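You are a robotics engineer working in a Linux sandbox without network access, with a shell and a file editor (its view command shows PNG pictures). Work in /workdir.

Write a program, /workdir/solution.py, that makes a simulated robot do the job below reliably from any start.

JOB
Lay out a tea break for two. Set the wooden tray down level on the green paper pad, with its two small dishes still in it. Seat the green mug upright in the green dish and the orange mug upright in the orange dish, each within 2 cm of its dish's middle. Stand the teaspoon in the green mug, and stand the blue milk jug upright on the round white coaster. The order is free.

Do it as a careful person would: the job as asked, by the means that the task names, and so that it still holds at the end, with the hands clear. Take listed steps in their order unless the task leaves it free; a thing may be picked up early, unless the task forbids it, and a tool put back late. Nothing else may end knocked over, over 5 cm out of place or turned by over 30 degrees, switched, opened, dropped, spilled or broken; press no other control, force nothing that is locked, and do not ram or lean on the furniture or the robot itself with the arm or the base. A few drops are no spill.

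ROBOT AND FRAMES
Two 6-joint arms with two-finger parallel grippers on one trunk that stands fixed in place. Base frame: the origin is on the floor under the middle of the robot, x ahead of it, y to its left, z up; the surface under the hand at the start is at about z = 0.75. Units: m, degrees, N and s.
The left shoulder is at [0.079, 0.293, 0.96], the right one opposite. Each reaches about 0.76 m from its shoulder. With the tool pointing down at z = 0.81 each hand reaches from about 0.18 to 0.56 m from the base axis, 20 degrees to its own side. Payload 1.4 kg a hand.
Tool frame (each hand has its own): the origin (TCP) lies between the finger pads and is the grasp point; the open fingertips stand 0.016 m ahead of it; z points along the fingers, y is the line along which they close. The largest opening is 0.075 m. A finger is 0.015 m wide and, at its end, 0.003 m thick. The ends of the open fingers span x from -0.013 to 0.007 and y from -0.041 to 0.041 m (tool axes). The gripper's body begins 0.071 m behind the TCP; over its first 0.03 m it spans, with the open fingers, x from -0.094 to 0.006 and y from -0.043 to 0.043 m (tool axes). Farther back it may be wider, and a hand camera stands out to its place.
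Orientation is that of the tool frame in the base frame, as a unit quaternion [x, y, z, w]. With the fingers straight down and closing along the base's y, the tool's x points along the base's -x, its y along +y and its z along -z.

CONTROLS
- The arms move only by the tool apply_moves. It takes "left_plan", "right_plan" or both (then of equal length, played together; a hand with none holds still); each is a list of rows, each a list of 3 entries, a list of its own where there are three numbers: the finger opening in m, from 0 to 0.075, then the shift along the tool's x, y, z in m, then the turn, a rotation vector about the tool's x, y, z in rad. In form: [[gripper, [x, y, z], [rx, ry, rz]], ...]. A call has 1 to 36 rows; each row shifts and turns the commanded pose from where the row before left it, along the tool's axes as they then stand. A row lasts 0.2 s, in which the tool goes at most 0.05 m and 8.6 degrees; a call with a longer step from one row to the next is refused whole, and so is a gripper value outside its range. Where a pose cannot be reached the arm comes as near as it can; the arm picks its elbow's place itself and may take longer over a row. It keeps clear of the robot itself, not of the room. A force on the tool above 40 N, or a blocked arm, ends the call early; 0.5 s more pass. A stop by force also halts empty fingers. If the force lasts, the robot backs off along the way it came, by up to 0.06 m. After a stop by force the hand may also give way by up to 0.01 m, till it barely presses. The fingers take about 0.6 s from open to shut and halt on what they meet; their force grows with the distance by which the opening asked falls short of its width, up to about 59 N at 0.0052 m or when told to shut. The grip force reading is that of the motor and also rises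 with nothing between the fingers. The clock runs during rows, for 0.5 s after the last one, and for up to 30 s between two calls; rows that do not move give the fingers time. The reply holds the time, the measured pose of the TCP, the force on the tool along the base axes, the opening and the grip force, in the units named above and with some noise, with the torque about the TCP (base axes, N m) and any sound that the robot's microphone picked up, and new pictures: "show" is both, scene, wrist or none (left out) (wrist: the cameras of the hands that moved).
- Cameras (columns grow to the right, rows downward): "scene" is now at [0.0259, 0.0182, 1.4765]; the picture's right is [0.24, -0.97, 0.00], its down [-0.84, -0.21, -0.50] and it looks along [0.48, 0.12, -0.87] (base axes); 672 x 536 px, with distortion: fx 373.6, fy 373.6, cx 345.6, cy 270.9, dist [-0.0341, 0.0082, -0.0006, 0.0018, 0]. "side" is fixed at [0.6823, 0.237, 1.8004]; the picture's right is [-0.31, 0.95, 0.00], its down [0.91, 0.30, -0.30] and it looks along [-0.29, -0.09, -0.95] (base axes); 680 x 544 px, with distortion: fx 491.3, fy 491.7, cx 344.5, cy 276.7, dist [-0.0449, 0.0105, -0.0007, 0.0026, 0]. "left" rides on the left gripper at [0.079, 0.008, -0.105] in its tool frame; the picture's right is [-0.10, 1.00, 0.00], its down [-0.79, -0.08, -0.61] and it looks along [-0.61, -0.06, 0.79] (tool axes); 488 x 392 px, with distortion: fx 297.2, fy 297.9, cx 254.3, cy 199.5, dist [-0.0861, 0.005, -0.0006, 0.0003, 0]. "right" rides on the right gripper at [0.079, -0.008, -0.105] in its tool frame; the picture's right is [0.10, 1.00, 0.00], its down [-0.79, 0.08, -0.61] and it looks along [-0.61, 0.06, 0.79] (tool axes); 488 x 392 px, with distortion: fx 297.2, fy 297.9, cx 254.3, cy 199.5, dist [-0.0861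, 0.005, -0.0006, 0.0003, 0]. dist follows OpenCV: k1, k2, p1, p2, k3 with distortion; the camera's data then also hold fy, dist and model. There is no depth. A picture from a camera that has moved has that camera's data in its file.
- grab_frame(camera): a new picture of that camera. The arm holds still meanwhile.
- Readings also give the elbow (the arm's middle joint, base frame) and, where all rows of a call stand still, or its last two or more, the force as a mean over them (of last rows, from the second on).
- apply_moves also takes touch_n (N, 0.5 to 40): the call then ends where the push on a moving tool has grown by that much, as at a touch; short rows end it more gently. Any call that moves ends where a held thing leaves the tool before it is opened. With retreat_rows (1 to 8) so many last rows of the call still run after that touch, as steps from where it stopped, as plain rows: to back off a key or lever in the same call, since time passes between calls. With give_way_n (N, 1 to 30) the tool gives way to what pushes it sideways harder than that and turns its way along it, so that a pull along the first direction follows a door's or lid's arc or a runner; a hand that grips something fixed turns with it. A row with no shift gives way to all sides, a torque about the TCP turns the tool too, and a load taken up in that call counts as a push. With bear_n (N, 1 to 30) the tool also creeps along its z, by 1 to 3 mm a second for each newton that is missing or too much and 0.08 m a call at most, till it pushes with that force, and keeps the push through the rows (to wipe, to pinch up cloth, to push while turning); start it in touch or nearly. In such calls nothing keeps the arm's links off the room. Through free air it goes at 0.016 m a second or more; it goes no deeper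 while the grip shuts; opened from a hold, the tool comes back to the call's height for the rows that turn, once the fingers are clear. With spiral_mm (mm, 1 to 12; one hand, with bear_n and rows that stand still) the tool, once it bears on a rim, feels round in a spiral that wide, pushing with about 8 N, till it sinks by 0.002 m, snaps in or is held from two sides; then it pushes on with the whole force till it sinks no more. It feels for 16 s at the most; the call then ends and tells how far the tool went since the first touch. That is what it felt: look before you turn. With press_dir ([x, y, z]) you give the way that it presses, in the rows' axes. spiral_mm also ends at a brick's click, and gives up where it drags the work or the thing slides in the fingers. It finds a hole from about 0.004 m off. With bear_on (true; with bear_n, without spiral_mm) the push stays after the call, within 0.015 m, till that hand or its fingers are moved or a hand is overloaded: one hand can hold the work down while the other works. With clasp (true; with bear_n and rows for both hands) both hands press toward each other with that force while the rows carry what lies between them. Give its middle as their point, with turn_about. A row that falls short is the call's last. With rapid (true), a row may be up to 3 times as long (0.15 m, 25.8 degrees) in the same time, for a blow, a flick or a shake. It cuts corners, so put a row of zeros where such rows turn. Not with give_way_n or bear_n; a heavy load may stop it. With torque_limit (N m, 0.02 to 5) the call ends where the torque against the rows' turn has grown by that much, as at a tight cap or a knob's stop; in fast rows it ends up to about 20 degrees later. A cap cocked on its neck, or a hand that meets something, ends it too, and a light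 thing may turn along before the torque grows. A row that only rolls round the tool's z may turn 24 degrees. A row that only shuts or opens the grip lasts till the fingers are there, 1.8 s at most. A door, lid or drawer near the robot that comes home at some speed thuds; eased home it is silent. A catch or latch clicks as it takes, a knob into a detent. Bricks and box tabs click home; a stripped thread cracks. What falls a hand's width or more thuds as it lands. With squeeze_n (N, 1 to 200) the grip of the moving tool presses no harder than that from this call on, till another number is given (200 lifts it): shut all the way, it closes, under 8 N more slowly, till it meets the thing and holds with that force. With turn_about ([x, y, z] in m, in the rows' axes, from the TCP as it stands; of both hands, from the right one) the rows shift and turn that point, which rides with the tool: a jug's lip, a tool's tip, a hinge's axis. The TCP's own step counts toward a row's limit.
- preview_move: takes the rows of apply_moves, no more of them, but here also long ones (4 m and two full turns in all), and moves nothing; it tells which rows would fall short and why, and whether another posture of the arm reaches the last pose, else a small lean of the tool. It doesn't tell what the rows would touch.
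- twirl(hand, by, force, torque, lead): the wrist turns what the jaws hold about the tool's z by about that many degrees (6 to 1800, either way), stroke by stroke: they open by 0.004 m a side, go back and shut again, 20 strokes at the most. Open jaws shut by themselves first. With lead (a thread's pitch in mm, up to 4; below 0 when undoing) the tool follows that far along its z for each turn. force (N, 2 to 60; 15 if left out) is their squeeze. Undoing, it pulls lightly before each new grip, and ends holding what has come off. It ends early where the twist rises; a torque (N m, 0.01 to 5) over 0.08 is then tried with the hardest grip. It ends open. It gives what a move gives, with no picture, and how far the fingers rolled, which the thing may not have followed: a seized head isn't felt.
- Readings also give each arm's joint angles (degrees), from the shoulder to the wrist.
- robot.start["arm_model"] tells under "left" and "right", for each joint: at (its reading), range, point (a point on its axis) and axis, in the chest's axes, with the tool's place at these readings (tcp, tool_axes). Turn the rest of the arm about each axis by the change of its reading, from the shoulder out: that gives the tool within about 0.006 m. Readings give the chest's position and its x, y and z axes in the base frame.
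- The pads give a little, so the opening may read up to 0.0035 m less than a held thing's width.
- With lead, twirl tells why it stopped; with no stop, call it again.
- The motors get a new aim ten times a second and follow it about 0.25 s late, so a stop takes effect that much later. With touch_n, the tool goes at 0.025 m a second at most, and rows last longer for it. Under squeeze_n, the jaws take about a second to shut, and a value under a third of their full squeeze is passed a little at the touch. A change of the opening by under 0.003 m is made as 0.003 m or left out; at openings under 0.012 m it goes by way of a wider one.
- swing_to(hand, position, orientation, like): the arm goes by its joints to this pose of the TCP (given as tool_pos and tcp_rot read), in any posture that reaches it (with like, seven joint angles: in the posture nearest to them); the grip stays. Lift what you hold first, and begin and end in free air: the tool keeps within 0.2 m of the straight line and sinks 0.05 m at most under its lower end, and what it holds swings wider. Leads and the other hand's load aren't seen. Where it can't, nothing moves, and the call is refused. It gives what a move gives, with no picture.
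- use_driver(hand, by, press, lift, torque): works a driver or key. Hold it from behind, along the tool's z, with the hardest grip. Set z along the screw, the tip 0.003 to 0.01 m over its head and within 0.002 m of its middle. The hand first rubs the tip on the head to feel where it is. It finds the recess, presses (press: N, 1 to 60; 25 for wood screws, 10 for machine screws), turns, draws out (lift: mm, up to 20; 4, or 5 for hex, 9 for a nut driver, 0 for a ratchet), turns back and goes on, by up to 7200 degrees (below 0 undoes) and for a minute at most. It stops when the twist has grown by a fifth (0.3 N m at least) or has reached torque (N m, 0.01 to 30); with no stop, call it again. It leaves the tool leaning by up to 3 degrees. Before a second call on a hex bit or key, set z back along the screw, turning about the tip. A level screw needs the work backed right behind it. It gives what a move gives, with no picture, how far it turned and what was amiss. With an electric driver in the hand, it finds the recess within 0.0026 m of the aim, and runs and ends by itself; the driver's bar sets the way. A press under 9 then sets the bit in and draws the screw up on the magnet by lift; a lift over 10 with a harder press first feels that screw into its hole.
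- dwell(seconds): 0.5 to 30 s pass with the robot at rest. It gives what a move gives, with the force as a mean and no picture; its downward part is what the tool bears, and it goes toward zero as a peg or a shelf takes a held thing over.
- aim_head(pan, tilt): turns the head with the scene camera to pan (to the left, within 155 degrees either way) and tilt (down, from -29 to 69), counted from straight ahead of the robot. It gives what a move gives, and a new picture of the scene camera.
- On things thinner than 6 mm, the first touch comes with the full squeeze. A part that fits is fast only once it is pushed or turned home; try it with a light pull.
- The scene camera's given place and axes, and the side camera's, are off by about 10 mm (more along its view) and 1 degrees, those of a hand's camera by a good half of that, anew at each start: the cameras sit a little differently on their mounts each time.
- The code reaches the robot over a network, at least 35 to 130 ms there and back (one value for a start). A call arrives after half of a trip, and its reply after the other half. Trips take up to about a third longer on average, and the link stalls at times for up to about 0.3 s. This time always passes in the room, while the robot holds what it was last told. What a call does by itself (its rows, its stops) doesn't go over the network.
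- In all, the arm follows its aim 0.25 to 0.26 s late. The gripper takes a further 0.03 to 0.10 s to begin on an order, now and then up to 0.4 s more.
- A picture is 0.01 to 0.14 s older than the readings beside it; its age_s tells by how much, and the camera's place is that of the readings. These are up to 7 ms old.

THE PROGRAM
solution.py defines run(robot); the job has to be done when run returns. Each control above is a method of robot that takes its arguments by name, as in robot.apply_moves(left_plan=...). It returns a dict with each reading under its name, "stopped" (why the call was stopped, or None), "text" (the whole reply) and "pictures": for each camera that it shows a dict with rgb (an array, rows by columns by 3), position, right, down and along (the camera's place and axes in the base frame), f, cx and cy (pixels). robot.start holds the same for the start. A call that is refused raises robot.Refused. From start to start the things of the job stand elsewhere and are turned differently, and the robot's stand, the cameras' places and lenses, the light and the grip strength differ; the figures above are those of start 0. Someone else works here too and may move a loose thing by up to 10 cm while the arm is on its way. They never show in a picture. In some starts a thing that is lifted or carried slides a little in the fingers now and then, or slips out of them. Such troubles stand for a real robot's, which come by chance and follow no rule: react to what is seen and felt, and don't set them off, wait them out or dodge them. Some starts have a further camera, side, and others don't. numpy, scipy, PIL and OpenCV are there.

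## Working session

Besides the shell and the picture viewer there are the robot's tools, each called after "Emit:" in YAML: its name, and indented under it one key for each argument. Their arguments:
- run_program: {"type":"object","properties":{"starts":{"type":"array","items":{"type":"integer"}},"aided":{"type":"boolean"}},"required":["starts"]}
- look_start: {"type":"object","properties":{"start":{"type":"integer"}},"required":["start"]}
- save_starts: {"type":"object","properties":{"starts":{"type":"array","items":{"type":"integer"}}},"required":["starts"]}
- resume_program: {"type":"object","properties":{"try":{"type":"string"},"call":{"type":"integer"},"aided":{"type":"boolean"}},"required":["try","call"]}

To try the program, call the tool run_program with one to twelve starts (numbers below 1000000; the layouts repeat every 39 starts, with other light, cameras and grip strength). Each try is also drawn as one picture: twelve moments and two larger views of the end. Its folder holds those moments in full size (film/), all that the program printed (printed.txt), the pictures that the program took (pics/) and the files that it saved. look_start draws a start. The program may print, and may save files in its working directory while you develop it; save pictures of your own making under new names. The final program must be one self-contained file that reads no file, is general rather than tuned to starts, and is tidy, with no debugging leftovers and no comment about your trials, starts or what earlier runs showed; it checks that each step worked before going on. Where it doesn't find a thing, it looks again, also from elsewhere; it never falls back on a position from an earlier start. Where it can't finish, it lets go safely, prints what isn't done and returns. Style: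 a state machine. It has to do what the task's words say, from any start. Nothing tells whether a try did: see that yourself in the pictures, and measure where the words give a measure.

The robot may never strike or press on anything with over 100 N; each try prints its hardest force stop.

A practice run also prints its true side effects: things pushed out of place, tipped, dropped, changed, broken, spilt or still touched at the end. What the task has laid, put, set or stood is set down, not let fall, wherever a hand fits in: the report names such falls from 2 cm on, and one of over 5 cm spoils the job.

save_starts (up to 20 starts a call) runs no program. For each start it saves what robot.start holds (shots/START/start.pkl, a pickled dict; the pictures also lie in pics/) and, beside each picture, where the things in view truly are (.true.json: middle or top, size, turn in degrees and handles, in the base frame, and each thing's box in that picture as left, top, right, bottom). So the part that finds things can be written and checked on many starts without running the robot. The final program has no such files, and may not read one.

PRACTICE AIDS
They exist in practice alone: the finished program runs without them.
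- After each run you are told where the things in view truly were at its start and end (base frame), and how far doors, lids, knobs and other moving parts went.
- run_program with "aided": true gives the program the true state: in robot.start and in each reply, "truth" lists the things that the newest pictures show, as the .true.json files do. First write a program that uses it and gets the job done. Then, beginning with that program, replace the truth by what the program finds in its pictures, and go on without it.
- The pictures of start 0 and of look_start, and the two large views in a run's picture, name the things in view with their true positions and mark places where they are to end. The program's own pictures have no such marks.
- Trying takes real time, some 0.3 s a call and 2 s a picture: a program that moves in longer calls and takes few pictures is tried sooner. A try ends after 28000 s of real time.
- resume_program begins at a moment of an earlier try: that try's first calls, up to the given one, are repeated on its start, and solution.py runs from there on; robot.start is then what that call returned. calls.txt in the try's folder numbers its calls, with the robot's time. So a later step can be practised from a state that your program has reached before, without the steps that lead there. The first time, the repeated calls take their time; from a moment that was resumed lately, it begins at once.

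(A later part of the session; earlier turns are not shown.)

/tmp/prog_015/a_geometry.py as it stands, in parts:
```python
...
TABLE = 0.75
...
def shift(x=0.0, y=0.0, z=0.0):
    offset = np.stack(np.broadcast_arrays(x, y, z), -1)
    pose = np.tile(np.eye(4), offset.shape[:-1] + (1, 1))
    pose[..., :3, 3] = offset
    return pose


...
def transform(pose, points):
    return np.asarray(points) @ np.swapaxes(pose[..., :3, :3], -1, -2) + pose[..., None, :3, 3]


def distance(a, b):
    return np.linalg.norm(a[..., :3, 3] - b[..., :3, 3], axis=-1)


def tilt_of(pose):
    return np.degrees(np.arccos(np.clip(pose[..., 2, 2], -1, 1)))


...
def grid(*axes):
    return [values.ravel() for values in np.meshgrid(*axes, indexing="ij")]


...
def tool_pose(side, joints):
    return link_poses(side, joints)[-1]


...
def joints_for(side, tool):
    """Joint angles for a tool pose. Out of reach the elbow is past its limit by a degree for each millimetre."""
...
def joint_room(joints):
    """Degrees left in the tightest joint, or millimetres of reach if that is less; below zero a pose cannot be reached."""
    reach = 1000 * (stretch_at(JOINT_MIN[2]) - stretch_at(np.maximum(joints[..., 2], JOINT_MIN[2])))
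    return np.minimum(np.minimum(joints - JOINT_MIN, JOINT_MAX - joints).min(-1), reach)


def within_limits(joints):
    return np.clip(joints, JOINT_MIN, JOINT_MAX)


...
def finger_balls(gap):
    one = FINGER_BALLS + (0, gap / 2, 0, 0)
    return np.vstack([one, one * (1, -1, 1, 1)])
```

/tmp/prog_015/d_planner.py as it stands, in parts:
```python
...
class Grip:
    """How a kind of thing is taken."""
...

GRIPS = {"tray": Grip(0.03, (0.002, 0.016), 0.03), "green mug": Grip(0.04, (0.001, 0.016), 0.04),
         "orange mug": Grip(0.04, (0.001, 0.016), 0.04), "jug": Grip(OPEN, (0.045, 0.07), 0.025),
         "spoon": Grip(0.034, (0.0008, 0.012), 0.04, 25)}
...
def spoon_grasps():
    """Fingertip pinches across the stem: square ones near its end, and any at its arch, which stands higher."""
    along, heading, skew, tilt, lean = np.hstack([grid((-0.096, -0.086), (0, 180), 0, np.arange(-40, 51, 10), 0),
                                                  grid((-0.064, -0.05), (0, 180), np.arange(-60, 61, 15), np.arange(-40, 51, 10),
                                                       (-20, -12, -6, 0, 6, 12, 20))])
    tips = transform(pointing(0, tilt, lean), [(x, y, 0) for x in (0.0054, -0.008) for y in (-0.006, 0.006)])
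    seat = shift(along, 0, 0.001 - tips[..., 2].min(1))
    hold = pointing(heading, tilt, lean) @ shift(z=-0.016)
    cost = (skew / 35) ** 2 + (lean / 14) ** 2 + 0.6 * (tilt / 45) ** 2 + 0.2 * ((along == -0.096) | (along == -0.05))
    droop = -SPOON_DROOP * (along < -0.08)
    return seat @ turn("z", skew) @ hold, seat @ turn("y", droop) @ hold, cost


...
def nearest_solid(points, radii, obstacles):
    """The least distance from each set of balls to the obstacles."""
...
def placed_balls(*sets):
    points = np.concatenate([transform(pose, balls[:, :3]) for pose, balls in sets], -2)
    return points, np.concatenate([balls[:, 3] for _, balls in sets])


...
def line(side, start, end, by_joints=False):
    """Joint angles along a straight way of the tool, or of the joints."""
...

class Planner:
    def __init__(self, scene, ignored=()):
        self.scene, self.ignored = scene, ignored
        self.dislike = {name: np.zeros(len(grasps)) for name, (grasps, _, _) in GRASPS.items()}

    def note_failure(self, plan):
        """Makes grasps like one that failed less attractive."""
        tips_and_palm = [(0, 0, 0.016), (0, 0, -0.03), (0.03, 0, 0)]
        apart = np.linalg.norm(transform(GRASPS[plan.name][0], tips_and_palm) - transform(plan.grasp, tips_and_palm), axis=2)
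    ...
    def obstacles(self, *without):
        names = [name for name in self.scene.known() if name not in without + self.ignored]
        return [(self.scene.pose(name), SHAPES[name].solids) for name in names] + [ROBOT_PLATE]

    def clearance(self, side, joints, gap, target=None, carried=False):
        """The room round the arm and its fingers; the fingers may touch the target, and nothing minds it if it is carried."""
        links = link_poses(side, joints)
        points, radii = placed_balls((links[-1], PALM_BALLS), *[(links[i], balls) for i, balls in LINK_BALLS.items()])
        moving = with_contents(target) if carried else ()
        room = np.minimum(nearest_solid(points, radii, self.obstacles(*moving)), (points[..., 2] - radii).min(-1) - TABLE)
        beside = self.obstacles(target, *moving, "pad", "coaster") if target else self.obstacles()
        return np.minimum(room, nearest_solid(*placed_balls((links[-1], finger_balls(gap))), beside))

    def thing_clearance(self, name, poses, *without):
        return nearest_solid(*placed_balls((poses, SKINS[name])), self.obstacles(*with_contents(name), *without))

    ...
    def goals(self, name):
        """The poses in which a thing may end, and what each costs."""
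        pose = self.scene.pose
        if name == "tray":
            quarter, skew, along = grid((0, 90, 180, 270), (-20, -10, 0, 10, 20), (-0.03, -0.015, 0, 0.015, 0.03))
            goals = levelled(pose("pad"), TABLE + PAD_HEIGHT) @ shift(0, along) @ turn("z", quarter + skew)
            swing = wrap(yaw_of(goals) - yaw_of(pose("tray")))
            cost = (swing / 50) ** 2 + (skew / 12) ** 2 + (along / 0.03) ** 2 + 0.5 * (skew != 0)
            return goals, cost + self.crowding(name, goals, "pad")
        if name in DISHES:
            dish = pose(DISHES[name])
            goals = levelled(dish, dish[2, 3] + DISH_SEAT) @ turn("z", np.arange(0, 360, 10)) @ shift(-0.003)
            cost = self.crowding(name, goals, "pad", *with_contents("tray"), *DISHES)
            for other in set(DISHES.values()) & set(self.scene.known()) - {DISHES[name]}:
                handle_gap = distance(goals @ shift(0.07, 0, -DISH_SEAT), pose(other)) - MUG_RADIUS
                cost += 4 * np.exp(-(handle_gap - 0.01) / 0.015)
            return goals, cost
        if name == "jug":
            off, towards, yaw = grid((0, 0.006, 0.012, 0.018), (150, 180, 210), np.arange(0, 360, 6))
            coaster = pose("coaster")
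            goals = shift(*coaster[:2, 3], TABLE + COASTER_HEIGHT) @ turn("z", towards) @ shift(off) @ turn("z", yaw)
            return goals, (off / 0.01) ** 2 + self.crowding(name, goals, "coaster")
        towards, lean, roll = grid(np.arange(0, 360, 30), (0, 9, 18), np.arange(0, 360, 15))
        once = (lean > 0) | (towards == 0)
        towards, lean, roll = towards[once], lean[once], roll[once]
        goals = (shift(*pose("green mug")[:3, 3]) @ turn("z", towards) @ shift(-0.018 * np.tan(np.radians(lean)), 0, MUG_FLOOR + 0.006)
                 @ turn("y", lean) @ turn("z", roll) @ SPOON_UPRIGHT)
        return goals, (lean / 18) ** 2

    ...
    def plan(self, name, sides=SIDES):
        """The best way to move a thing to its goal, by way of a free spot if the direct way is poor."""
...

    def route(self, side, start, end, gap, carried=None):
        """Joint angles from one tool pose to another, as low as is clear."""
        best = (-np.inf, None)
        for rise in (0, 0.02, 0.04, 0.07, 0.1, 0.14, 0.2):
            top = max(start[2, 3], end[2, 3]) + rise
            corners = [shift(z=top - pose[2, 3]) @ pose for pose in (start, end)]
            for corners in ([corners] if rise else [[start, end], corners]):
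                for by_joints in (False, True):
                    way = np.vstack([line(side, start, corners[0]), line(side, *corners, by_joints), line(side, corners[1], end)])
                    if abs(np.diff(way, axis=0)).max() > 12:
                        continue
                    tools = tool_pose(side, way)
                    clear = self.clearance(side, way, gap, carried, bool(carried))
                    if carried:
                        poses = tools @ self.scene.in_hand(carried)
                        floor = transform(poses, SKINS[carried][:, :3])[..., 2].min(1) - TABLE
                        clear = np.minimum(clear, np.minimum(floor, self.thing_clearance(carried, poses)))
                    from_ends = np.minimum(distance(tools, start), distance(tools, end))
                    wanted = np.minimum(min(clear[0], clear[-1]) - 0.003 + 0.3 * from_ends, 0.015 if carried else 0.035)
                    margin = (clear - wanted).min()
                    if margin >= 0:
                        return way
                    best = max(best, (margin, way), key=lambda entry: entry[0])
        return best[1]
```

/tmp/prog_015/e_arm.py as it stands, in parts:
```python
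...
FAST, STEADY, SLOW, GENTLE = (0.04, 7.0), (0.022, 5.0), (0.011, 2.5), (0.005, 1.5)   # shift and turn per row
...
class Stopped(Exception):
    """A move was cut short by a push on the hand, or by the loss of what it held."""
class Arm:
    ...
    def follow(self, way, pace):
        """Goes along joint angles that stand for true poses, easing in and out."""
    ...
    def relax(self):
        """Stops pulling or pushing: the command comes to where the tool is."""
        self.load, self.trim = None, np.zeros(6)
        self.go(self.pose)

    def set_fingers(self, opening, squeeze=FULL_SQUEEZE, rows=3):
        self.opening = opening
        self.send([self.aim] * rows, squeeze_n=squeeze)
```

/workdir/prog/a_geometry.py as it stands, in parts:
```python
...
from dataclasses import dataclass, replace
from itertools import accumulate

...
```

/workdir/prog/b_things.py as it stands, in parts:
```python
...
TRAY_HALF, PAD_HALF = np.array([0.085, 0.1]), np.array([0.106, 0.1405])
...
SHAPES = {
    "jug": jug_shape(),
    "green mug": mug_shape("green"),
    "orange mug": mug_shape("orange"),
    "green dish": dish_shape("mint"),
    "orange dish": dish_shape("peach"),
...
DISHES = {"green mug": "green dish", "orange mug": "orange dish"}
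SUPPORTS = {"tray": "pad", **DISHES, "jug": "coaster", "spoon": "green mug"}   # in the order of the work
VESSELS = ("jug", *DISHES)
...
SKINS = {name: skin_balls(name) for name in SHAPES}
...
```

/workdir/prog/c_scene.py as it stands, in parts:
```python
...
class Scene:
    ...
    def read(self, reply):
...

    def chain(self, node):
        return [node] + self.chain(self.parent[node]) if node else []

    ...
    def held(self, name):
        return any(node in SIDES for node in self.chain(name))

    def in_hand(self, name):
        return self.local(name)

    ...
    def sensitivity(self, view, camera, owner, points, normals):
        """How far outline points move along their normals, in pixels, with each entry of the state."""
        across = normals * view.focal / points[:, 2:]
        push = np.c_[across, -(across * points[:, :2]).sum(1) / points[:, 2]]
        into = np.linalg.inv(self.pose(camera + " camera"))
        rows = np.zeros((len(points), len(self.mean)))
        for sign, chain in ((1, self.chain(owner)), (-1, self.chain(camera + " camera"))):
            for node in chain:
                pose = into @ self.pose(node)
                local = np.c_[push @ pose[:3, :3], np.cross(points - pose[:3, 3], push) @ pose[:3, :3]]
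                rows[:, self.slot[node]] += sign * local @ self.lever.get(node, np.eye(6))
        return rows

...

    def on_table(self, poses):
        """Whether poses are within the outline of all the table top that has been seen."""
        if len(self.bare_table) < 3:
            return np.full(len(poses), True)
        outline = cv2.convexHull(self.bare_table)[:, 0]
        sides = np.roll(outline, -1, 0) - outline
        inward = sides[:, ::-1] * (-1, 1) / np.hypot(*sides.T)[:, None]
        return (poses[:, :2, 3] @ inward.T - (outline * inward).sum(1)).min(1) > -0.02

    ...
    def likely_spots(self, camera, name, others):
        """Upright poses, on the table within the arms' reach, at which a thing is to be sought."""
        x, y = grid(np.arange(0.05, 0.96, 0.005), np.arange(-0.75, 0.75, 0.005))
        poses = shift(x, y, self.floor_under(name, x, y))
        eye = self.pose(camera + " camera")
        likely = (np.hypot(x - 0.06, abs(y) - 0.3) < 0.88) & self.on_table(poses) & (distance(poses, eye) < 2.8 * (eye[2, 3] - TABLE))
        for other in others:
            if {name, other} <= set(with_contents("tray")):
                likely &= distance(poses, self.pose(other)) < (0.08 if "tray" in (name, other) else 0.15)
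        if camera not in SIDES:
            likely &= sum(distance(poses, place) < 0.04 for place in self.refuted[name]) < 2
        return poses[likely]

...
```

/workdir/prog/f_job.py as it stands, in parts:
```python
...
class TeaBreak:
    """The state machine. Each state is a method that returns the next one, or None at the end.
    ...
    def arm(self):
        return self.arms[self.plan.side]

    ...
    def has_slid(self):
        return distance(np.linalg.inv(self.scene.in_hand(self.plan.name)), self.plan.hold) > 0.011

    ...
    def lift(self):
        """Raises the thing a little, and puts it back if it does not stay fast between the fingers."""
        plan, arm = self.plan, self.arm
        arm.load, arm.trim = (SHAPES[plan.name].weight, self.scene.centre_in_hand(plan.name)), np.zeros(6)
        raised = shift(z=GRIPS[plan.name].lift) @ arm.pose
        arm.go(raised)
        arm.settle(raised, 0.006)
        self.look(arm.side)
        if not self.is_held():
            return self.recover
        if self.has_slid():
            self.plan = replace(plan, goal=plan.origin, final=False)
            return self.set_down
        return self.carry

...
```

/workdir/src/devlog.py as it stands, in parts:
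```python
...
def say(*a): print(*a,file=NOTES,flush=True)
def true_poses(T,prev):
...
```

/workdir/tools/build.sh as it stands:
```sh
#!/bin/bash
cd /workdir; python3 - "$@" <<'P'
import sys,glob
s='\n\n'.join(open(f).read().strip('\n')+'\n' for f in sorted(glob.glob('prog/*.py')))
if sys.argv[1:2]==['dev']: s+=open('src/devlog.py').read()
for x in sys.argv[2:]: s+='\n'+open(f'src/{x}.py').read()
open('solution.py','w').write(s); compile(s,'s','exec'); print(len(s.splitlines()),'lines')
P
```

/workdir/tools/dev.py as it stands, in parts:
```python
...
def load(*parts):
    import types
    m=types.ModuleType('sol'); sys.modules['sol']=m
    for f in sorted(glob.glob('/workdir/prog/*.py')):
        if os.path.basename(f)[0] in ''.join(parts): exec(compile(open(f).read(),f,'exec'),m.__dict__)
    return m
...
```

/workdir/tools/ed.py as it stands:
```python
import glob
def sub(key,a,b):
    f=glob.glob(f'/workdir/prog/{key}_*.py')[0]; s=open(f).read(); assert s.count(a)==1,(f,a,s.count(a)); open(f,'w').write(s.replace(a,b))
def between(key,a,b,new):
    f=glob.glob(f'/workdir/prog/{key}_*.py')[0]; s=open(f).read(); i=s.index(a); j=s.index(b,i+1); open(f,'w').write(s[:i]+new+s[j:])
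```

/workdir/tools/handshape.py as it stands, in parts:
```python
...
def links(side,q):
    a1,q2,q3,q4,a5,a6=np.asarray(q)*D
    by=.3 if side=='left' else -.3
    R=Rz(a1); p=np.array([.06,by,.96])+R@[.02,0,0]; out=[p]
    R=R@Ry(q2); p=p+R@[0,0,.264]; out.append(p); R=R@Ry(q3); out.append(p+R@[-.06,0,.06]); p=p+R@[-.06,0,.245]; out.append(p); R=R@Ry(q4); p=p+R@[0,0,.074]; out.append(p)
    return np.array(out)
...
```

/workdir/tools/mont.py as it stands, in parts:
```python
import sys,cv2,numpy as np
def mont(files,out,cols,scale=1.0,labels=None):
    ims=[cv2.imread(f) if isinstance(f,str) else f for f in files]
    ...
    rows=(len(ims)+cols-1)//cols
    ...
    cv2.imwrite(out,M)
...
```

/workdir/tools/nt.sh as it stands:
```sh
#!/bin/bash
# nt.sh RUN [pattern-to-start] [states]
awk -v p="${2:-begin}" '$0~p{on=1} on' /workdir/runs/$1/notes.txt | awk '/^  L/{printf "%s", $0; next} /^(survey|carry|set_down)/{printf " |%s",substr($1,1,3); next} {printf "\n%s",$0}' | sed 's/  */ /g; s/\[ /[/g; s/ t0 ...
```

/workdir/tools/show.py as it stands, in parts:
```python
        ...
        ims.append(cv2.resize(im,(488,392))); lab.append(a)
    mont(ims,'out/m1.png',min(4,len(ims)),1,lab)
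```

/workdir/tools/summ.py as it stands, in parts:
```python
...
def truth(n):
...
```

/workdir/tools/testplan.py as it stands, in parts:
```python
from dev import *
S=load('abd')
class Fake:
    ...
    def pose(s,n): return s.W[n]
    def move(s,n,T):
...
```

```bash
cd /workdir && cp -r prog /tmp/prog_pre016 && cat > /tmp/e1.py <<'E'
import sys; sys.path.insert(0,'tools')
from ed import *
sub('a','from itertools import accumulate','from itertools import accumulate, chain, product')
sub('c','''    def on_table(self, poses):
        """Whether poses are within the outline of all the table top that has been seen."""
        if len(self.bare_table) < 3:
            return np.full(len(poses), True)
''','''    def table_margin(self, poses):
        """How far poses lie within the outline of all the table top that has been seen."""
        if len(self.bare_table) < 3:
            return np.full(len(poses), np.inf)
''')
sub('c','(outline * inward).sum(1)).min(1) > -0.02','(outline * inward).sum(1)).min(1)')
sub('c','''        likely = (np.hypot(x - 0.06, abs(y) - 0.3) < 0.88) & self.on_table(poses) & (distance(poses, eye) < 2.8 * (eye[2, 3] - TABLE))
''','''        likely = (np.hypot(x - 0.06, abs(y) - 0.3) < 0.88) & (self.table_margin(poses) > -0.02)
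        likely &= distance(poses, eye) < 2.8 * (eye[2, 3] - TABLE)
''')
sub('c','''        for sign, chain in ((1, self.chain(owner)), (-1, self.chain(camera + " camera"))):
            for node in chain:
''','''        for sign, leaf in ((1, owner), (-1, camera + " camera")):
            for node in self.lineage(leaf):
''')
sub('c','''    def chain(self, node):
        return [node] + self.chain(self.parent[node]) if node else []''','''    def lineage(self, node):
        return [node] + self.lineage(self.parent[node]) if node else []''')
sub('c','for node in self.chain(name))','for node in self.lineage(name))')
sub('d','''"green mug": Grip(0.04, (0.001, 0.016), 0.04),
         "orange mug": Grip(0.04, (0.001, 0.016), 0.04),''','''"green mug": Grip(0.04, (0.001, 0.016), 0.025),
         "orange mug": Grip(0.04, (0.001, 0.016), 0.025),''')
sub('d','cost = (skew / 35) ** 2 + (lean / 14) ** 2 + 0.6 * (tilt / 45) ** 2 + 0.2 * ((along == -0.096) | (along == -0.05))',
 'cost = (skew / 22) ** 2 + (lean / 8) ** 2 + 0.6 * (tilt / 45) ** 2 + 0.2 * (along == -0.096) + 0.8 * (along == -0.05)')
sub('d','(along / 0.03) ** 2 + 0.5 * (skew != 0)','(along / 0.018) ** 2 + 0.5 * (skew != 0)')
sub('d','''        beside = self.obstacles(target, *moving, "pad", "coaster") if target else self.obstacles()
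        return np.minimum(room, nearest_solid(*placed_balls((links[-1], finger_balls(gap))), beside))
''','''        points, radii = placed_balls((links[-1], finger_balls(gap)))
        if target in VESSELS:
            room = np.minimum(room, (points[..., 2] - radii).min(-1) - TABLE)
        beside = self.obstacles(target, *moving, "pad", "coaster") if target else self.obstacles()
        return np.minimum(room, nearest_solid(points, radii, beside))
''')
s=open('prog/d_planner.py').read(); i=s.index('    def route(self')
s=s[:i]+'''    def room(self, side, joints, gap, carried):
        """The room round the arm and what it carries."""
        clear = self.clearance(side, joints, gap, carried, bool(carried))
        if not carried:
            return clear
        poses = tool_pose(side, joints) @ self.scene.in_hand(carried)
        floor = transform(poses, SKINS[carried][:, :3])[..., 2].min(-1) - TABLE
        return np.minimum(clear, np.minimum(floor, self.thing_clearance(carried, poses)))

    def low_ways(self, side, start, end, gap, name, wanted):
        """Ways that keep a vessel just above what is below it, so that a slip does little harm. The lowest come first."""
        bottom, rises, ways = min(start[2, 3], end[2, 3]), np.arange(0, 0.17, 0.0075), []
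        ends = [shift(z=bottom - pose[2, 3]) @ pose for pose in (start, end)]
        for by_joints, (x, y) in product((False, True), zip(*grid(*[(0, -0.05, 0.05, -0.11, 0.11)] * 2))):
            straight = tool_pose(side, line(side, *ends, by_joints))
            bulge = np.sin(np.linspace(0, np.pi, len(straight)))
            tools = shift(x * bulge, y * bulge, bottom - straight[:, 2, 3]) @ straight
            along = np.r_[0, np.cumsum(distance(tools[1:], tools[:-1]))]
            if ways and along[-1] > ways[0][0] or bulge.any() and (x or y) and self.scene.table_margin(tools[1:-1]).min(initial=1) < 0.06:
                continue
            raised = shift(z=rises[:, None]) @ tools
            room = self.room(side, within_limits(joints_for(side, raised)), gap, name)
            need = np.maximum(*(rises[np.argmax(np.vstack([room[:-1] > wanted(raised[:-1], most), along >= 0]), 0)] + 0.015 - most
                                for most in (0.015, 0.03)))
            need[[0, -1]] = start[2, 3] - bottom, end[2, 3] - bottom
            height = (need - 0.6 * abs(along[:, None] - along)).max(1)
            tools = shift(z=height) @ tools
            joints = joints_for(side, tools)
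            if joint_room(joints[1:-1]).min(initial=0) >= min(0, joint_room(joints[[0, -1]]).min()):
                way = np.vstack([line(side, start, tools[0]), within_limits(joints), line(side, tools[-1], end)])
                ways = sorted(ways + [(np.diff(along) @ (1 + (height[1:] / 0.04) ** 2), way)], key=lambda entry: entry[0])
        return [way for _, way in ways]

    def route(self, side, start, end, gap, carried=None):
        """Joint angles from one tool pose to another: the first way that is clear, or else the clearest."""
        at_ends = self.room(side, within_limits(joints_for(side, np.array([start, end]))), gap, carried).min()

        def wanted(tools, most):
            return np.minimum(at_ends - 0.003 + 0.3 * np.minimum(distance(tools, start), distance(tools, end)), most)

        best = (-np.inf, None)
        for way in chain(self.low_ways(side, start, end, gap, carried, wanted) if carried in VESSELS else (), high_ways(side, start, end)):
            if abs(np.diff(way, axis=0)).max() < 12:
                margin = (self.room(side, way, gap, carried) - wanted(tool_pose(side, way), 0.014 if carried else 0.035)).min()
                if margin >= 0:
                    return way
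                best = max(best, (margin, way), key=lambda entry: entry[0])
        return best[1]
'''
s=s.replace('''class Planner:''','''def high_ways(side, start, end):
    """The direct way, then ways that go up, across and down, ever higher."""
    for rise in (None, 0, 0.02, 0.04, 0.07, 0.1, 0.14, 0.2):
        first, last = (pose if rise is None else shift(z=max(start[2, 3], end[2, 3]) + rise - pose[2, 3]) @ pose for pose in (start, end))
        for by_joints in (False, True):
            yield np.vstack([line(side, start, first), line(side, first, last, by_joints), line(side, last, end)])


class Planner:''')
open('prog/d_planner.py','w').write(s)
sub('f','        if self.has_slid():\n','        if self.has_slid() and tilt_of(plan.origin) < 4:\n')
E
python3 /tmp/e1.py && grep -rn "on_table\|\.chain(" tools/*.py src/devlog.py prog | head
cat > tools/testroute.py <<'E'
from dev import *
import matplotlib; matplotlib.use('Agg'); import matplotlib.pyplot as plt
S=load('abd')
exec(open('tools/testplan.py').read().split("def ang")[0].split("S=load('abd')")[1])
Fake.table_margin=lambda s,p: p[:,0,3]-.15
Fake.in_hand=lambda s,n: s.hand
ns=list(map(int,sys.argv[1:])); fig,ax=plt.subplots(3,4,figsize=(20,13)); ax=ax.ravel()
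for a,n in zip(ax,ns):
    sc=Fake(true_poses(S,truth(n))); P=S.Planner(sc); out=[]
    for name in ('tray','green mug','orange mug','jug'):
        for k in range(3):
            p=P.plan(name)
            if p is None: break
            if p.name!='tray':
                sc.hand=np.linalg.inv(p.hold); up=S.shift(z=S.GRIPS[p.name].lift); t0=time.time()
                way=P.route(p.side,up@sc.pose(p.name)@p.hold,up@p.goal@p.hold,.007,p.name); dt=time.time()-t0
                T=S.tool_pose(p.side,way)@sc.hand; h=T[:,2,3]-.75; ds=S.distance(T[1:],T[:-1])
                out.append('%s len%d mean%d max%d tilt%d room%d %.1fs'%(p.name[:3],ds.sum()*1000,ds@h[1:]/ds.sum()*1000,h.max()*1000,S.tilt_of(T).max(),P.room(p.side,way,.007,p.name).min()*1000,dt))
                a.scatter(-T[:,1,3],T[:,0,3],c=h,vmin=.02,vmax=.1,cmap='jet',s=14)
                a.add_patch(plt.Circle((-p.origin[1,3],p.origin[0,3]),.039,fill=False,color={'g':'g','o':'orange','j':'b'}[p.name[0]],ls=':'))
            sc.move(p.name,p.goal)
            if p.final: break
    for k,T in sc.W.items():
        X=S.transform(T,np.vstack([q for _,ps in S.SHAPES[k].parts for q in ps])); a.plot(-X[:,1],X[:,0],'k,')
    a.set_aspect('equal'); a.set_title(n); a.set_xlim(-.7,.7); a.set_ylim(.1,.85)
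    print(n,' | '.join(out),flush=True)
plt.tight_layout(); plt.savefig('out/m1.png',dpi=90)
E
OMP_NUM_THREADS=1 python3 tools/testroute.py 30 36 0 1 2 3 4 5 6 7 8 9
```

```text
tools/judgeset.py:24:            on=s2.on_table; s2.on_table=lambda P: on(P)&(S.distance(P,T)>(0.2 if k=='pad' else 0.13 if k=='spoon' else 0.09))Traceback (most recent call last):
  File "/workdir/tools/testroute.py", line 2, in <module>
    import matplotlib; matplotlib.use('Agg'); import matplotlib.pyplot as plt
    ^^^^^^^^^^^^^^^^^
ModuleNotFoundError: No module named 'matplotlib'
```

```bash
cd /workdir && cat > tools/testroute.py <<'E'
from dev import *
S=load('abd')
exec(open('tools/testplan.py').read().split("def ang")[0].split("S=load('abd')")[1])
Fake.table_margin=lambda s,p: p[:,0,3]-.15
Fake.in_hand=lambda s,n: s.hand
ns=list(map(int,sys.argv[1:])); ims=[]
px=lambda X: np.c_[(.6-X[:,1])*400,(.85-X[:,0])*400].astype(int)
for n in ns:
    sc=Fake(true_poses(S,truth(n))); P=S.Planner(sc); out=[]; im=np.full((300,480,3),255,np.uint8)
    for name in ('tray','green mug','orange mug','jug'):
        for k in range(3):
            p=P.plan(name)
            if p is None: break
            if p.name!='tray':
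                sc.hand=np.linalg.inv(p.hold); up=S.shift(z=S.GRIPS[p.name].lift); t0=time.time()
                way=P.route(p.side,up@sc.pose(p.name)@p.hold,up@p.goal@p.hold,.007,p.name); dt=time.time()-t0
                T=S.tool_pose(p.side,way)@sc.hand; h=T[:,2,3]-.75; ds=S.distance(T[1:],T[:-1])
                out.append('%s len%d mean%d max%d tilt%d room%d %.1fs'%(p.name[:3],ds.sum()*1000,ds@h[1:]/ds.sum()*1000,h.max()*1000,S.tilt_of(T).max(),P.room(p.side,way,.007,p.name).min()*1000,dt))
                for q,z in zip(px(T[:,:3,3]),h): cv2.circle(im,tuple(q),2,cv2.applyColorMap(np.uint8([[np.clip((z-.02)/.08,0,1)*255]]),cv2.COLORMAP_JET)[0,0].tolist(),-1)
                cv2.circle(im,tuple(px(p.origin[None,:3,3])[0]),15,{'g':(0,160,0),'o':(0,140,255),'j':(255,0,0)}[p.name[0]],1)
            sc.move(p.name,p.goal)
            if p.final: break
    for k,T in sc.W.items():
        for _,ps in S.SHAPES[k].parts:
            for q in ps: cv2.polylines(im,[cv2.convexHull(px(S.transform(T,q)))],True,(90,90,90))
    ims.append(im); print(n,' | '.join(out),flush=True)
mont(ims,'out/m1.png',4,1,ns)
E
OMP_NUM_THREADS=1 python3 tools/testroute.py 30 36 0 1 2 3 4 5 6 7 8 9
```

```text
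30 gre len184 mean46 max55 tilt2 room17 0.4s | ora len235 mean45 max55 tilt0 room15 0.5s | jug len438 mean25 max29 tilt0 room19 0.1s
36 gre len341 mean36 max58 tilt11 room15 1.7s | ora len186 mean45 max55 tilt0 room11 0.3s | jug len177 mean25 max29 tilt0 room19 0.0s
0 gre len311 mean37 max55 tilt0 room15 0.6s | ora len170 mean48 max55 tilt0 room15 0.3s | jug len263 mean25 max30 tilt0 room19 0.1s
1 gre len258 mean39 max55 tilt0 room15 1.1s | ora len174 mean45 max55 tilt0 room12 0.2s | jug len286 mean25 max30 tilt0 room19 0.1s
2 gre len259 mean40 max55 tilt1 room15 0.4s | ora len375 mean34 max55 tilt0 room13 0.7s | jug len327 mean25 max30 tilt0 room19 0.1s
3 gre len341 mean35 max55 tilt0 room15 0.6s | ora len341 mean35 max55 tilt0 room14 0.6s | jug len218 mean25 max30 tilt0 room20 0.1s
4 gre len257 mean40 max55 tilt0 room15 0.5s | ora len286 mean37 max55 tilt0 room14 0.3s | jug len303 mean25 max30 tilt0 room19 0.1s
5 ora len190 mean24 max25 tilt0 room24 0.0s | gre len199 mean45 max55 tilt0 room15 0.6s | ora len274 mean38 max55 tilt0 room12 0.5s | jug len325 mean25 max30 tilt0 room20 0.1s
6 gre len214 mean45 max55 tilt0 room17 0.3s | ora len261 mean38 max55 tilt0 room14 0.3s | jug len229 mean25 max29 tilt0 room19 0.0s
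7 gre len329 mean36 max55 tilt0 room15 0.6s | ora len209 mean44 max55 tilt0 room14 0.2s | jug len168 mean25 max30 tilt0 room19 0.1s
8 gre len261 mean38 max55 tilt0 room15 0.8s | ora len348 mean36 max55 tilt0 room14 0.7s | jug len346 mean25 max29 tilt0 room19 0.1s
9 gre len264 mean38 max55 tilt5 room17 0.4s | ora len139 mean48 max55 tilt0 room15 0.1s | jug len262 mean25 max29 tilt0 room20 0.1s
```

View /workdir/out/m1.png

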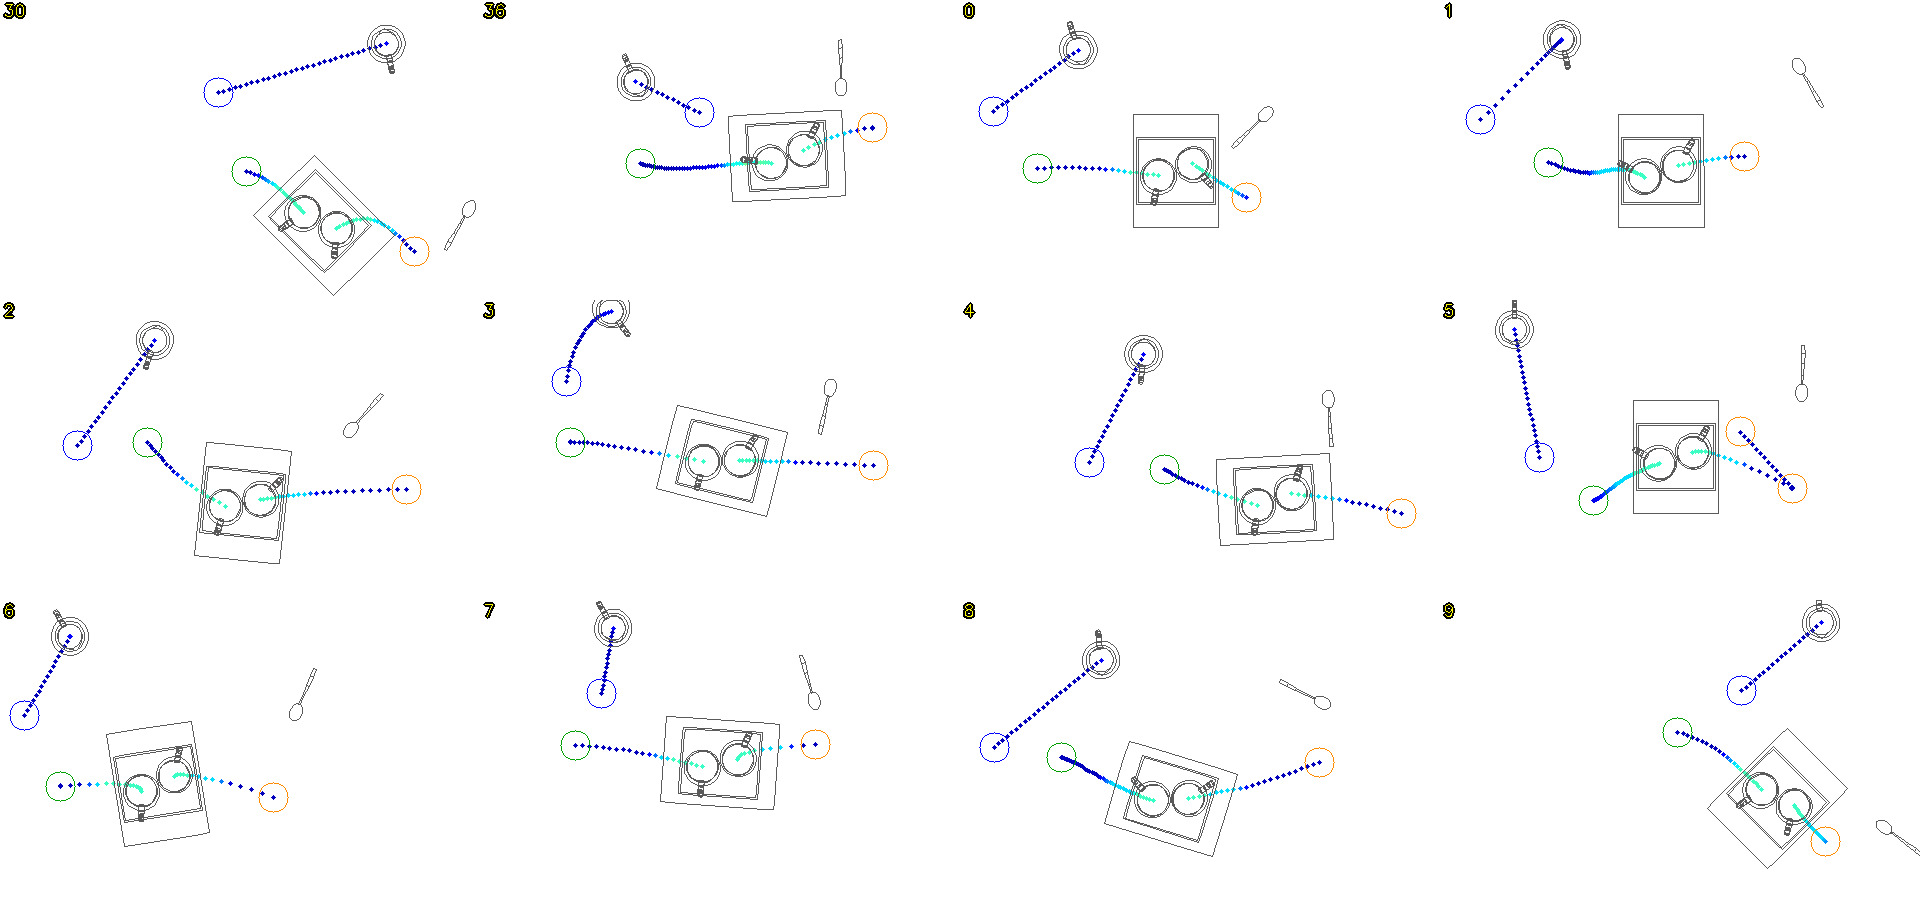

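```bash
cd /workdir && sed -i 's/Grip(0.04, (0.001, 0.016), 0.025)/Grip(0.04, (0.001, 0.016), 0.033)/g' prog/d_planner.py && cat > src/drop.py <<'E'
for k in ('jug','spoon'): del SUPPORTS[k]
TRIES_PER_THING=6
DROPPED=set(); _travel=TeaBreak.travel
RNG=np.random.default_rng()
def travel(s,arm,target,pace=FAST,carried=None):
    if carried in DISHES and s.plan.final and carried not in DROPPED:
        DROPPED.add(carried); way=s.planner.route(arm.side,arm.pose,target,arm.gap,carried)
        P=np.linalg.inv(s.scene.pose('tray'))@tool_pose(arm.side,way)@s.scene.in_hand(carried)
        out=(abs(P[:,:2,3])-TRAY_HALF).max(1); d=RNG.uniform(-.03,.025); i=max(2,int(np.argmin(abs(out-d))))
        arm.follow(way[:i+1],pace); arm.relax(); arm.set_fingers(0.03); say('DROP',carried,round(out[i],3)); raise Stopped('drop')
    return _travel(s,arm,target,pace,carried)
TeaBreak.travel=travel
E
tools/build.sh dev drop
```

```text
1766 lines
```

Emit:
run_program:
  starts: [0,3,6,9,30,36]
  aided: true

```text
start 0: the program ran to its end; ended at 293 s after 139 calls; force stops 0; side effects: none; picture: runs/016_start0/film.png
truly, at the start (base frame, m): finished work tray middle [0.65, 0.05, 0.765], turned -90.0 degrees; paper pad middle [0.423, 0.06, 0.753], turned -90.0 degrees; mug middle [0.429, 0.388, 0.797], turned -90.0 degrees; clay trinket dish middle [0.635, 0.094, 0.764], turned -90.0 degrees; mug middle [0.356, -0.135, 0.797], turned -90.0 degrees; clay trinket dish middle [0.665, 0.006, 0.764], turned -90.0 degrees; teaspoon middle [0.53, -0.13, 0.757], turned -45.0 degrees; milk jug middle [0.587, 0.527, 0.8], turned 33.0 degrees; coaster blank middle [0.725, 0.304, 0.752], turned 23.0 degrees
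truly, at the end (base frame, m): finished work tray middle [0.417, 0.059, 0.772], turned -88.0 degrees; paper pad middle [0.421, 0.06, 0.753], turned -90.0 degrees; mug middle [0.398, 0.12, 0.827], turned 108.0 degrees; clay trinket dish middle [0.401, 0.103, 0.771], turned -88.0 degrees; mug middle [0.447, 0.012, 0.827], turned -21.0 degrees; clay trinket dish middle [0.433, 0.016, 0.771], turned -89.0 degrees; teaspoon middle [0.53, -0.13, 0.757], turned -45.0 degrees; milk jug middle [0.587, 0.527, 0.8], turned 33.0 degrees; coaster blank middle [0.725, 0.304, 0.752], turned 23.0 degrees
tries {'tray': 1, 'green mug': 4, 'orange mug': 4} stops 2 t 293.4

start 3: the program ran to its end; ended at 245 s after 124 calls; force stops 0; side effects: none; picture: runs/016_start3/film.png
truly, at the start (base frame, m): finished work tray middle [0.711, 0.0, 0.765], turned -90.0 degrees; paper pad middle [0.448, -0.005, 0.753], turned 166.0 degrees; mug middle [0.495, 0.354, 0.797], turned -90.0 degrees; clay trinket dish middle [0.696, 0.044, 0.764], turned -90.0 degrees; mug middle [0.436, -0.403, 0.797], turned -90.0 degrees; clay trinket dish middle [0.726, -0.044, 0.764], turned -90.0 degrees; teaspoon middle [0.584, -0.265, 0.757], turned -13.0 degrees; milk jug middle [0.632, 0.373, 0.8], turned -142.0 degrees; coaster blank middle [0.827, 0.272, 0.752], turned -100.0 degrees
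truly, at the end (base frame, m): finished work tray middle [0.442, -0.003, 0.772], turned -104.0 degrees; paper pad middle [0.448, -0.005, 0.753], turned 166.0 degrees; mug middle [0.428, 0.051, 0.827], turned 141.0 degrees; clay trinket dish middle [0.438, 0.043, 0.771], turned -104.0 degrees; mug middle [0.428, -0.046, 0.827], turned -175.0 degrees; clay trinket dish middle [0.447, -0.048, 0.771], turned -103.0 degrees; teaspoon middle [0.584, -0.265, 0.757], turned -13.0 degrees; milk jug middle [0.632, 0.373, 0.8], turned -142.0 degrees; coaster blank middle [0.827, 0.272, 0.752], turned -100.0 degrees
tries {'tray': 1, 'green mug': 2, 'orange mug': 3} stops 2 t 245.4

start 6: the program ran to its end; ended at 184 s after 89 calls; force stops 0; side effects: tea mug tipped; picture: runs/016_start6/film.png
truly, at the start (base frame, m): finished work tray middle [0.65, 0.168, 0.765], turned -90.0 degrees; paper pad middle [0.391, 0.205, 0.753], turned 99.0 degrees; mug middle [0.385, 0.43, 0.797], turned -90.0 degrees; clay trinket dish middle [0.635, 0.212, 0.764], turned -90.0 degrees; mug middle [0.357, -0.102, 0.797], turned -90.0 degrees; clay trinket dish middle [0.665, 0.124, 0.764], turned -90.0 degrees; teaspoon middle [0.613, -0.16, 0.757], turned 156.0 degrees; milk jug middle [0.563, 0.556, 0.8], turned 82.0 degrees; coaster blank middle [0.759, 0.425, 0.752], turned -82.0 degrees
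truly, at the end (base frame, m): finished work tray middle [0.402, 0.21, 0.772], turned -82.0 degrees; paper pad middle [0.391, 0.205, 0.753], turned 99.0 degrees; mug middle [0.396, 0.259, 0.827], turned 31.0 degrees; clay trinket dish middle [0.38, 0.252, 0.771], turned -82.0 degrees; mug middle [0.379, 0.025, 0.781], turned -14.0 degrees; clay trinket dish middle [0.421, 0.169, 0.771], turned -82.0 degrees; teaspoon middle [0.613, -0.16, 0.757], turned 156.0 degrees; milk jug middle [0.563, 0.556, 0.8], turned 82.0 degrees; coaster blank middle [0.759, 0.425, 0.752], turned -82.0 degrees
Not done: the orange mug is not in its place at the orange dish (no hand can take it there).
tries {'tray': 1, 'green mug': 2, 'orange mug': 2} stops 2 t 184.3

start 9: the program ran to its end; ended at 322 s after 167 calls; force stops 0; side effects: none; picture: runs/016_start9/film.png
truly, at the start (base frame, m): finished work tray middle [0.508, -0.412, 0.765], turned -135.0 degrees; paper pad middle [0.354, -0.244, 0.753], turned -135.0 degrees; mug middle [0.506, -0.008, 0.797], turned -135.0 degrees; clay trinket dish middle [0.528, -0.37, 0.764], turned -135.0 degrees; mug middle [0.233, -0.378, 0.797], turned -135.0 degrees; clay trinket dish middle [0.487, -0.453, 0.764], turned -135.0 degrees; teaspoon middle [0.254, -0.549, 0.757], turned 54.0 degrees; milk jug middle [0.641, -0.155, 0.8], turned -1.0 degrees; coaster blank middle [0.793, -0.353, 0.752], turned -160.0 degrees
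truly, at the end (base frame, m): finished work tray middle [0.35, -0.251, 0.772], turned -136.0 degrees; paper pad middle [0.354, -0.243, 0.753], turned -135.0 degrees; mug middle [0.379, -0.198, 0.827], turned 45.0 degrees; clay trinket dish middle [0.375, -0.214, 0.771], turned -137.0 degrees; mug middle [0.313, -0.292, 0.827], turned 178.0 degrees; clay trinket dish middle [0.33, -0.292, 0.771], turned -136.0 degrees; teaspoon middle [0.254, -0.549, 0.757], turned 54.0 degrees; milk jug middle [0.641, -0.155, 0.8], turned -1.0 degrees; coaster blank middle [0.793, -0.353, 0.752], turned -160.0 degrees
tries {'tray': 2, 'green mug': 5, 'orange mug': 2} stops 2 t 322.0

start 30: the program ran to its end; ended at 343 s after 178 calls; force stops 0; side effects: none; picture: runs/016_start30/film.png
truly, at the start (base frame, m): finished work tray middle [0.46, -0.389, 0.765], turned -135.0 degrees; paper pad middle [0.286, -0.21, 0.753], turned 135.0 degrees; mug middle [0.409, -0.03, 0.797], turned -135.0 degrees; clay trinket dish middle [0.48, -0.347, 0.764], turned -135.0 degrees; mug middle [0.207, -0.449, 0.797], turned -135.0 degrees; clay trinket dish middle [0.439, -0.431, 0.764], turned -135.0 degrees; teaspoon middle [0.286, -0.549, 0.757], turned -30.0 degrees; milk jug middle [0.611, 0.037, 0.8], turned -113.0 degrees; coaster blank middle [0.74, -0.366, 0.752], turned 60.0 degrees
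truly, at the end (base frame, m): finished work tray middle [0.298, -0.202, 0.772], turned -136.0 degrees; paper pad middle [0.286, -0.21, 0.753], turned 135.0 degrees; mug middle [0.33, -0.166, 0.827], turned -18.0 degrees; clay trinket dish middle [0.318, -0.16, 0.771], turned -135.0 degrees; mug middle [0.263, -0.237, 0.827], turned 159.0 degrees; clay trinket dish middle [0.274, -0.242, 0.771], turned -136.0 degrees; teaspoon middle [0.286, -0.549, 0.757], turned -30.0 degrees; milk jug middle [0.611, 0.037, 0.8], turned -113.0 degrees; coaster blank middle [0.74, -0.366, 0.752], turned 60.0 degrees
tries {'tray': 3, 'green mug': 4, 'orange mug': 2} stops 4 t 342.6

start 36: the program ran to its end; ended at 184 s after 82 calls; force stops 0; side effects: tea mug tipped; tea mug tipped; picture: runs/016_start36/film.png
truly, at the start (base frame, m): finished work tray middle [0.7, -0.149, 0.765], turned -90.0 degrees; paper pad middle [0.46, -0.168, 0.753], turned 3.0 degrees; mug middle [0.441, 0.18, 0.797], turned -90.0 degrees; clay trinket dish middle [0.685, -0.105, 0.764], turned -90.0 degrees; mug middle [0.53, -0.399, 0.797], turned -90.0 degrees; clay trinket dish middle [0.715, -0.193, 0.764], turned -90.0 degrees; teaspoon middle [0.68, -0.302, 0.757], turned -179.0 degrees; milk jug middle [0.579, 0.066, 0.8], turned 54.0 degrees; coaster blank middle [0.645, 0.21, 0.752], turned -77.0 degrees
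truly, at the end (base frame, m): finished work tray middle [0.46, -0.167, 0.772], turned -87.0 degrees; paper pad middle [0.46, -0.168, 0.753], turned 3.0 degrees; mug middle [0.434, 0.032, 0.781], turned 12.0 degrees; clay trinket dish middle [0.443, -0.124, 0.771], turned -87.0 degrees; mug middle [0.533, -0.37, 0.781], turned -154.0 degrees; clay trinket dish middle [0.477, -0.21, 0.771], turned -87.0 degrees; teaspoon middle [0.68, -0.302, 0.757], turned -179.0 degrees; milk jug middle [0.579, 0.066, 0.8], turned 54.0 degrees; coaster blank middle [0.645, 0.21, 0.752], turned -77.0 degrees
Not done: the green mug is not in its place at the green dish (no hand can take it there).
Not done: the orange mug is not in its place at the orange dish (no hand can take it there).
tries {'tray': 2, 'green mug': 3, 'orange mug': 2} stops 2 t 183.7
```

```bash
cd /workdir && for n in 0 3 6; do echo == $n; tools/nt.sh 016_start$n "^DROP" 40 330 | grep -v "^lift\|^let_go"; done
```

```text
== 0
DROP green mug 0.012
recover c39 t85 green mug l [394 201 882] gap30.1
back_off c39 t85 green mug l [394 201 882] gap30.1 off[-10 -3 -49 -2 1 3] |sur L16sc gm?(7 -34 61 y9 t72/89) MISSING ['green mug']
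search c44 t96 L17si gm(4 -48 73 y2 t90/89) MISSING []
approach c45 t96 green mug l [250 520 1018] gap40.0 cost2.2 tilt57 L18le gm(3 -49 71 y-1 t89/89) 
back_off c47 t107 green mug l [341 342 884] gap40.0 off[-86 -35 -8 -61 -2 -74] |sur L19sc gm(2 -48 71 y-1 t89/89) 
approach c52 t118 green mug l [252 520 1021] gap40.0 cost2.1 tilt72 L20le gm(3 -48 72 y-1 t89/89) L21le gm(3 -48 71 y-1 t89/89) 
grasp c56 t126 green mug l [350 314 839] gap40.0 off[3 -4 -37 0 0 0] L22le gm(2 -48 71 y-1 t89/89) 
approach c75 t161 orange mug r [250 -521 1020] gap75.0 cost0.4 tilt9 L30ri om(0 0 0) L31ri om(0 1 0) 
grasp c79 t170 orange mug r [379 -147 872] gap40.0 off[-1 1 -40 0 0 0] L32ri om(0 1 0) 
DROP orange mug -0.007
recover c87 t185 orange mug r [406 -76 883] gap29.8
back_off c87 t185 orange mug r [406 -76 883] gap29.8 off[-8 1 -36 0 2 -2] |sur L34sc om(-17 46 73 y2 t81/89) 
approach c92 t196 orange mug r [248 -521 1018] gap39.8 cost1.1 tilt69 L35ri om(-14 48 72 t90/89) L36ri om(-13 47 71 t90/89) 
grasp c96 t207 orange mug r [472 -183 833] gap39.8 off[6 1 -35 0 0 -1] L37ri om(-12 47 71 t90/89) 
back_off c98 t210 orange mug r [479 -157 831] gap39.6 off[4 10 -11 -2 0 0] |sur L38sc om(-19 42 66 y5 t78/89) 
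approach c103 t221 orange mug r [249 -519 1018] gap39.8 cost1.8 tilt58 L39ri om(-21 44 71 t89/89) 
back_off c105 t228 orange mug r [504 -268 898] gap39.8 off[55 0 -95 -6 -13 -15] |sur L40sc om(-22 44 72 t89/89) 
approach c110 t240 orange mug r [249 -517 1017] gap39.8 cost3.1 tilt69 L41ri om(-21 44 72 t89/89) L42ri om(-21 42 71 t89/89) L43ri om(-22 42 71 y1 t89/89) L44ri om(-21 41 72 y1 t89/89) 
grasp c118 t252 orange mug r [504 -227 834] gap39.8 off[0 -2 -31 2 0 -1] L45ri om(-21 41 72 y1 t89/89) L46ri om(-21 41 72 t89/89) 
finish c139 t293 

== 3
DROP green mug -0.009
recover c45 t90 green mug l [428 127 882] gap29.8
back_off c45 t90 green mug l [428 127 882] gap29.8 off[-9 -2 -35 -2 1 4] |sur L19sc gm(12 -1 1 y-12 t6/15) 
approach c50 t101 green mug l [249 521 1019] gap39.8 cost0.5 tilt13 L20le gm(1 11 21 y-6 t14/15) L21le gm(1 11 21 y-5 t15/15) 
grasp c54 t111 green mug l [420 38 898] gap39.8 off[-2 2 -40 1 0 1] L22le gm(1 11 21 t15/15) L23le gm(1 11 21 t15/15) 
approach c75 t147 orange mug r [248 -519 1025] gap25.7 cost0.3 tilt10 L31ri om(6 -1 0) L32ri om(8 0 0) 
back_off c79 t154 orange mug r [411 -392 870] gap39.6 off[-4 72 -38 0 0 -2] |sur L33sc om(7 -2 0) 
approach c84 t164 orange mug r [250 -519 1020] gap39.6 cost0.4 tilt9 L34ri om(8 -1 0 y1) L35ri om(8 -2 0 y1) 
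grasp c88 t173 orange mug r [410 -445 872] gap39.6 off[0 1 -40 0 0 0] L36ri om(8 -2 0 y1) 
DROP orange mug 0.028
recover c96 t189 orange mug r [437 -167 882] gap29.6
back_off c96 t189 orange mug r [437 -167 882] gap29.6 off[-11 2 -42 1 2 -2] |sur L38sc om(11 4 8 y-1 t10/13) 
approach c101 t200 orange mug r [250 -519 1018] gap39.6 cost0.6 tilt19 L39ri om(6 10 18 t14/13) L40ri om(6 10 19 t13/13) 
grasp c105 t212 orange mug r [461 -173 878] gap39.6 off[-3 0 -40 0 0 0] L41ri om(6 9 19 y1 t13/13) 
finish c124 t245 

== 6
DROP green mug -0.02
recover c43 t89 green mug l [363 321 887] gap30.2
back_off c43 t89 green mug l [363 321 887] gap30.2 off[0 -2 -40 -1 -1 7] |sur L18sc gm(5 14 1 y26 t11/10) 
approach c48 t99 green mug l [249 520 1018] gap40.1 cost0.2 tilt10 L19le gm(-2 8 12 y26 t10/10) L20le gm(-2 8 12 y26 t10/10) 
grasp c52 t111 green mug l [430 275 909] gap40.1 off[0 0 -41 0 0 0] L21le gm(-2 8 12 y26 t10/10) 
approach c72 t148 orange mug l [249 521 1018] gap27.5 cost0.3 tilt9 L29le gm?(-2 -6 1 y22 t3/0) om(2 -3 0 y1) L30le gm?(-2 -6 1 y22 t3/0) om(2 -3 0 y2) 
grasp c76 t157 orange mug l [321 -70 873] gap39.5 off[0 0 -42 0 0 0] L31le gm?(-2 -6 1 y22 t3/0) om(1 -3 0 y1) 
DROP orange mug 0.018
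recover c84 t173 orange mug l [389 73 880] gap29.6
back_off c84 t173 orange mug l [389 73 880] gap29.6 off[-7 3 -47 2 0 0] |sur L33sc gm(-1 -8 1 y22 t3/0) om(-4 -48 65 y1 t88/89) 
finish c89 t184 
```

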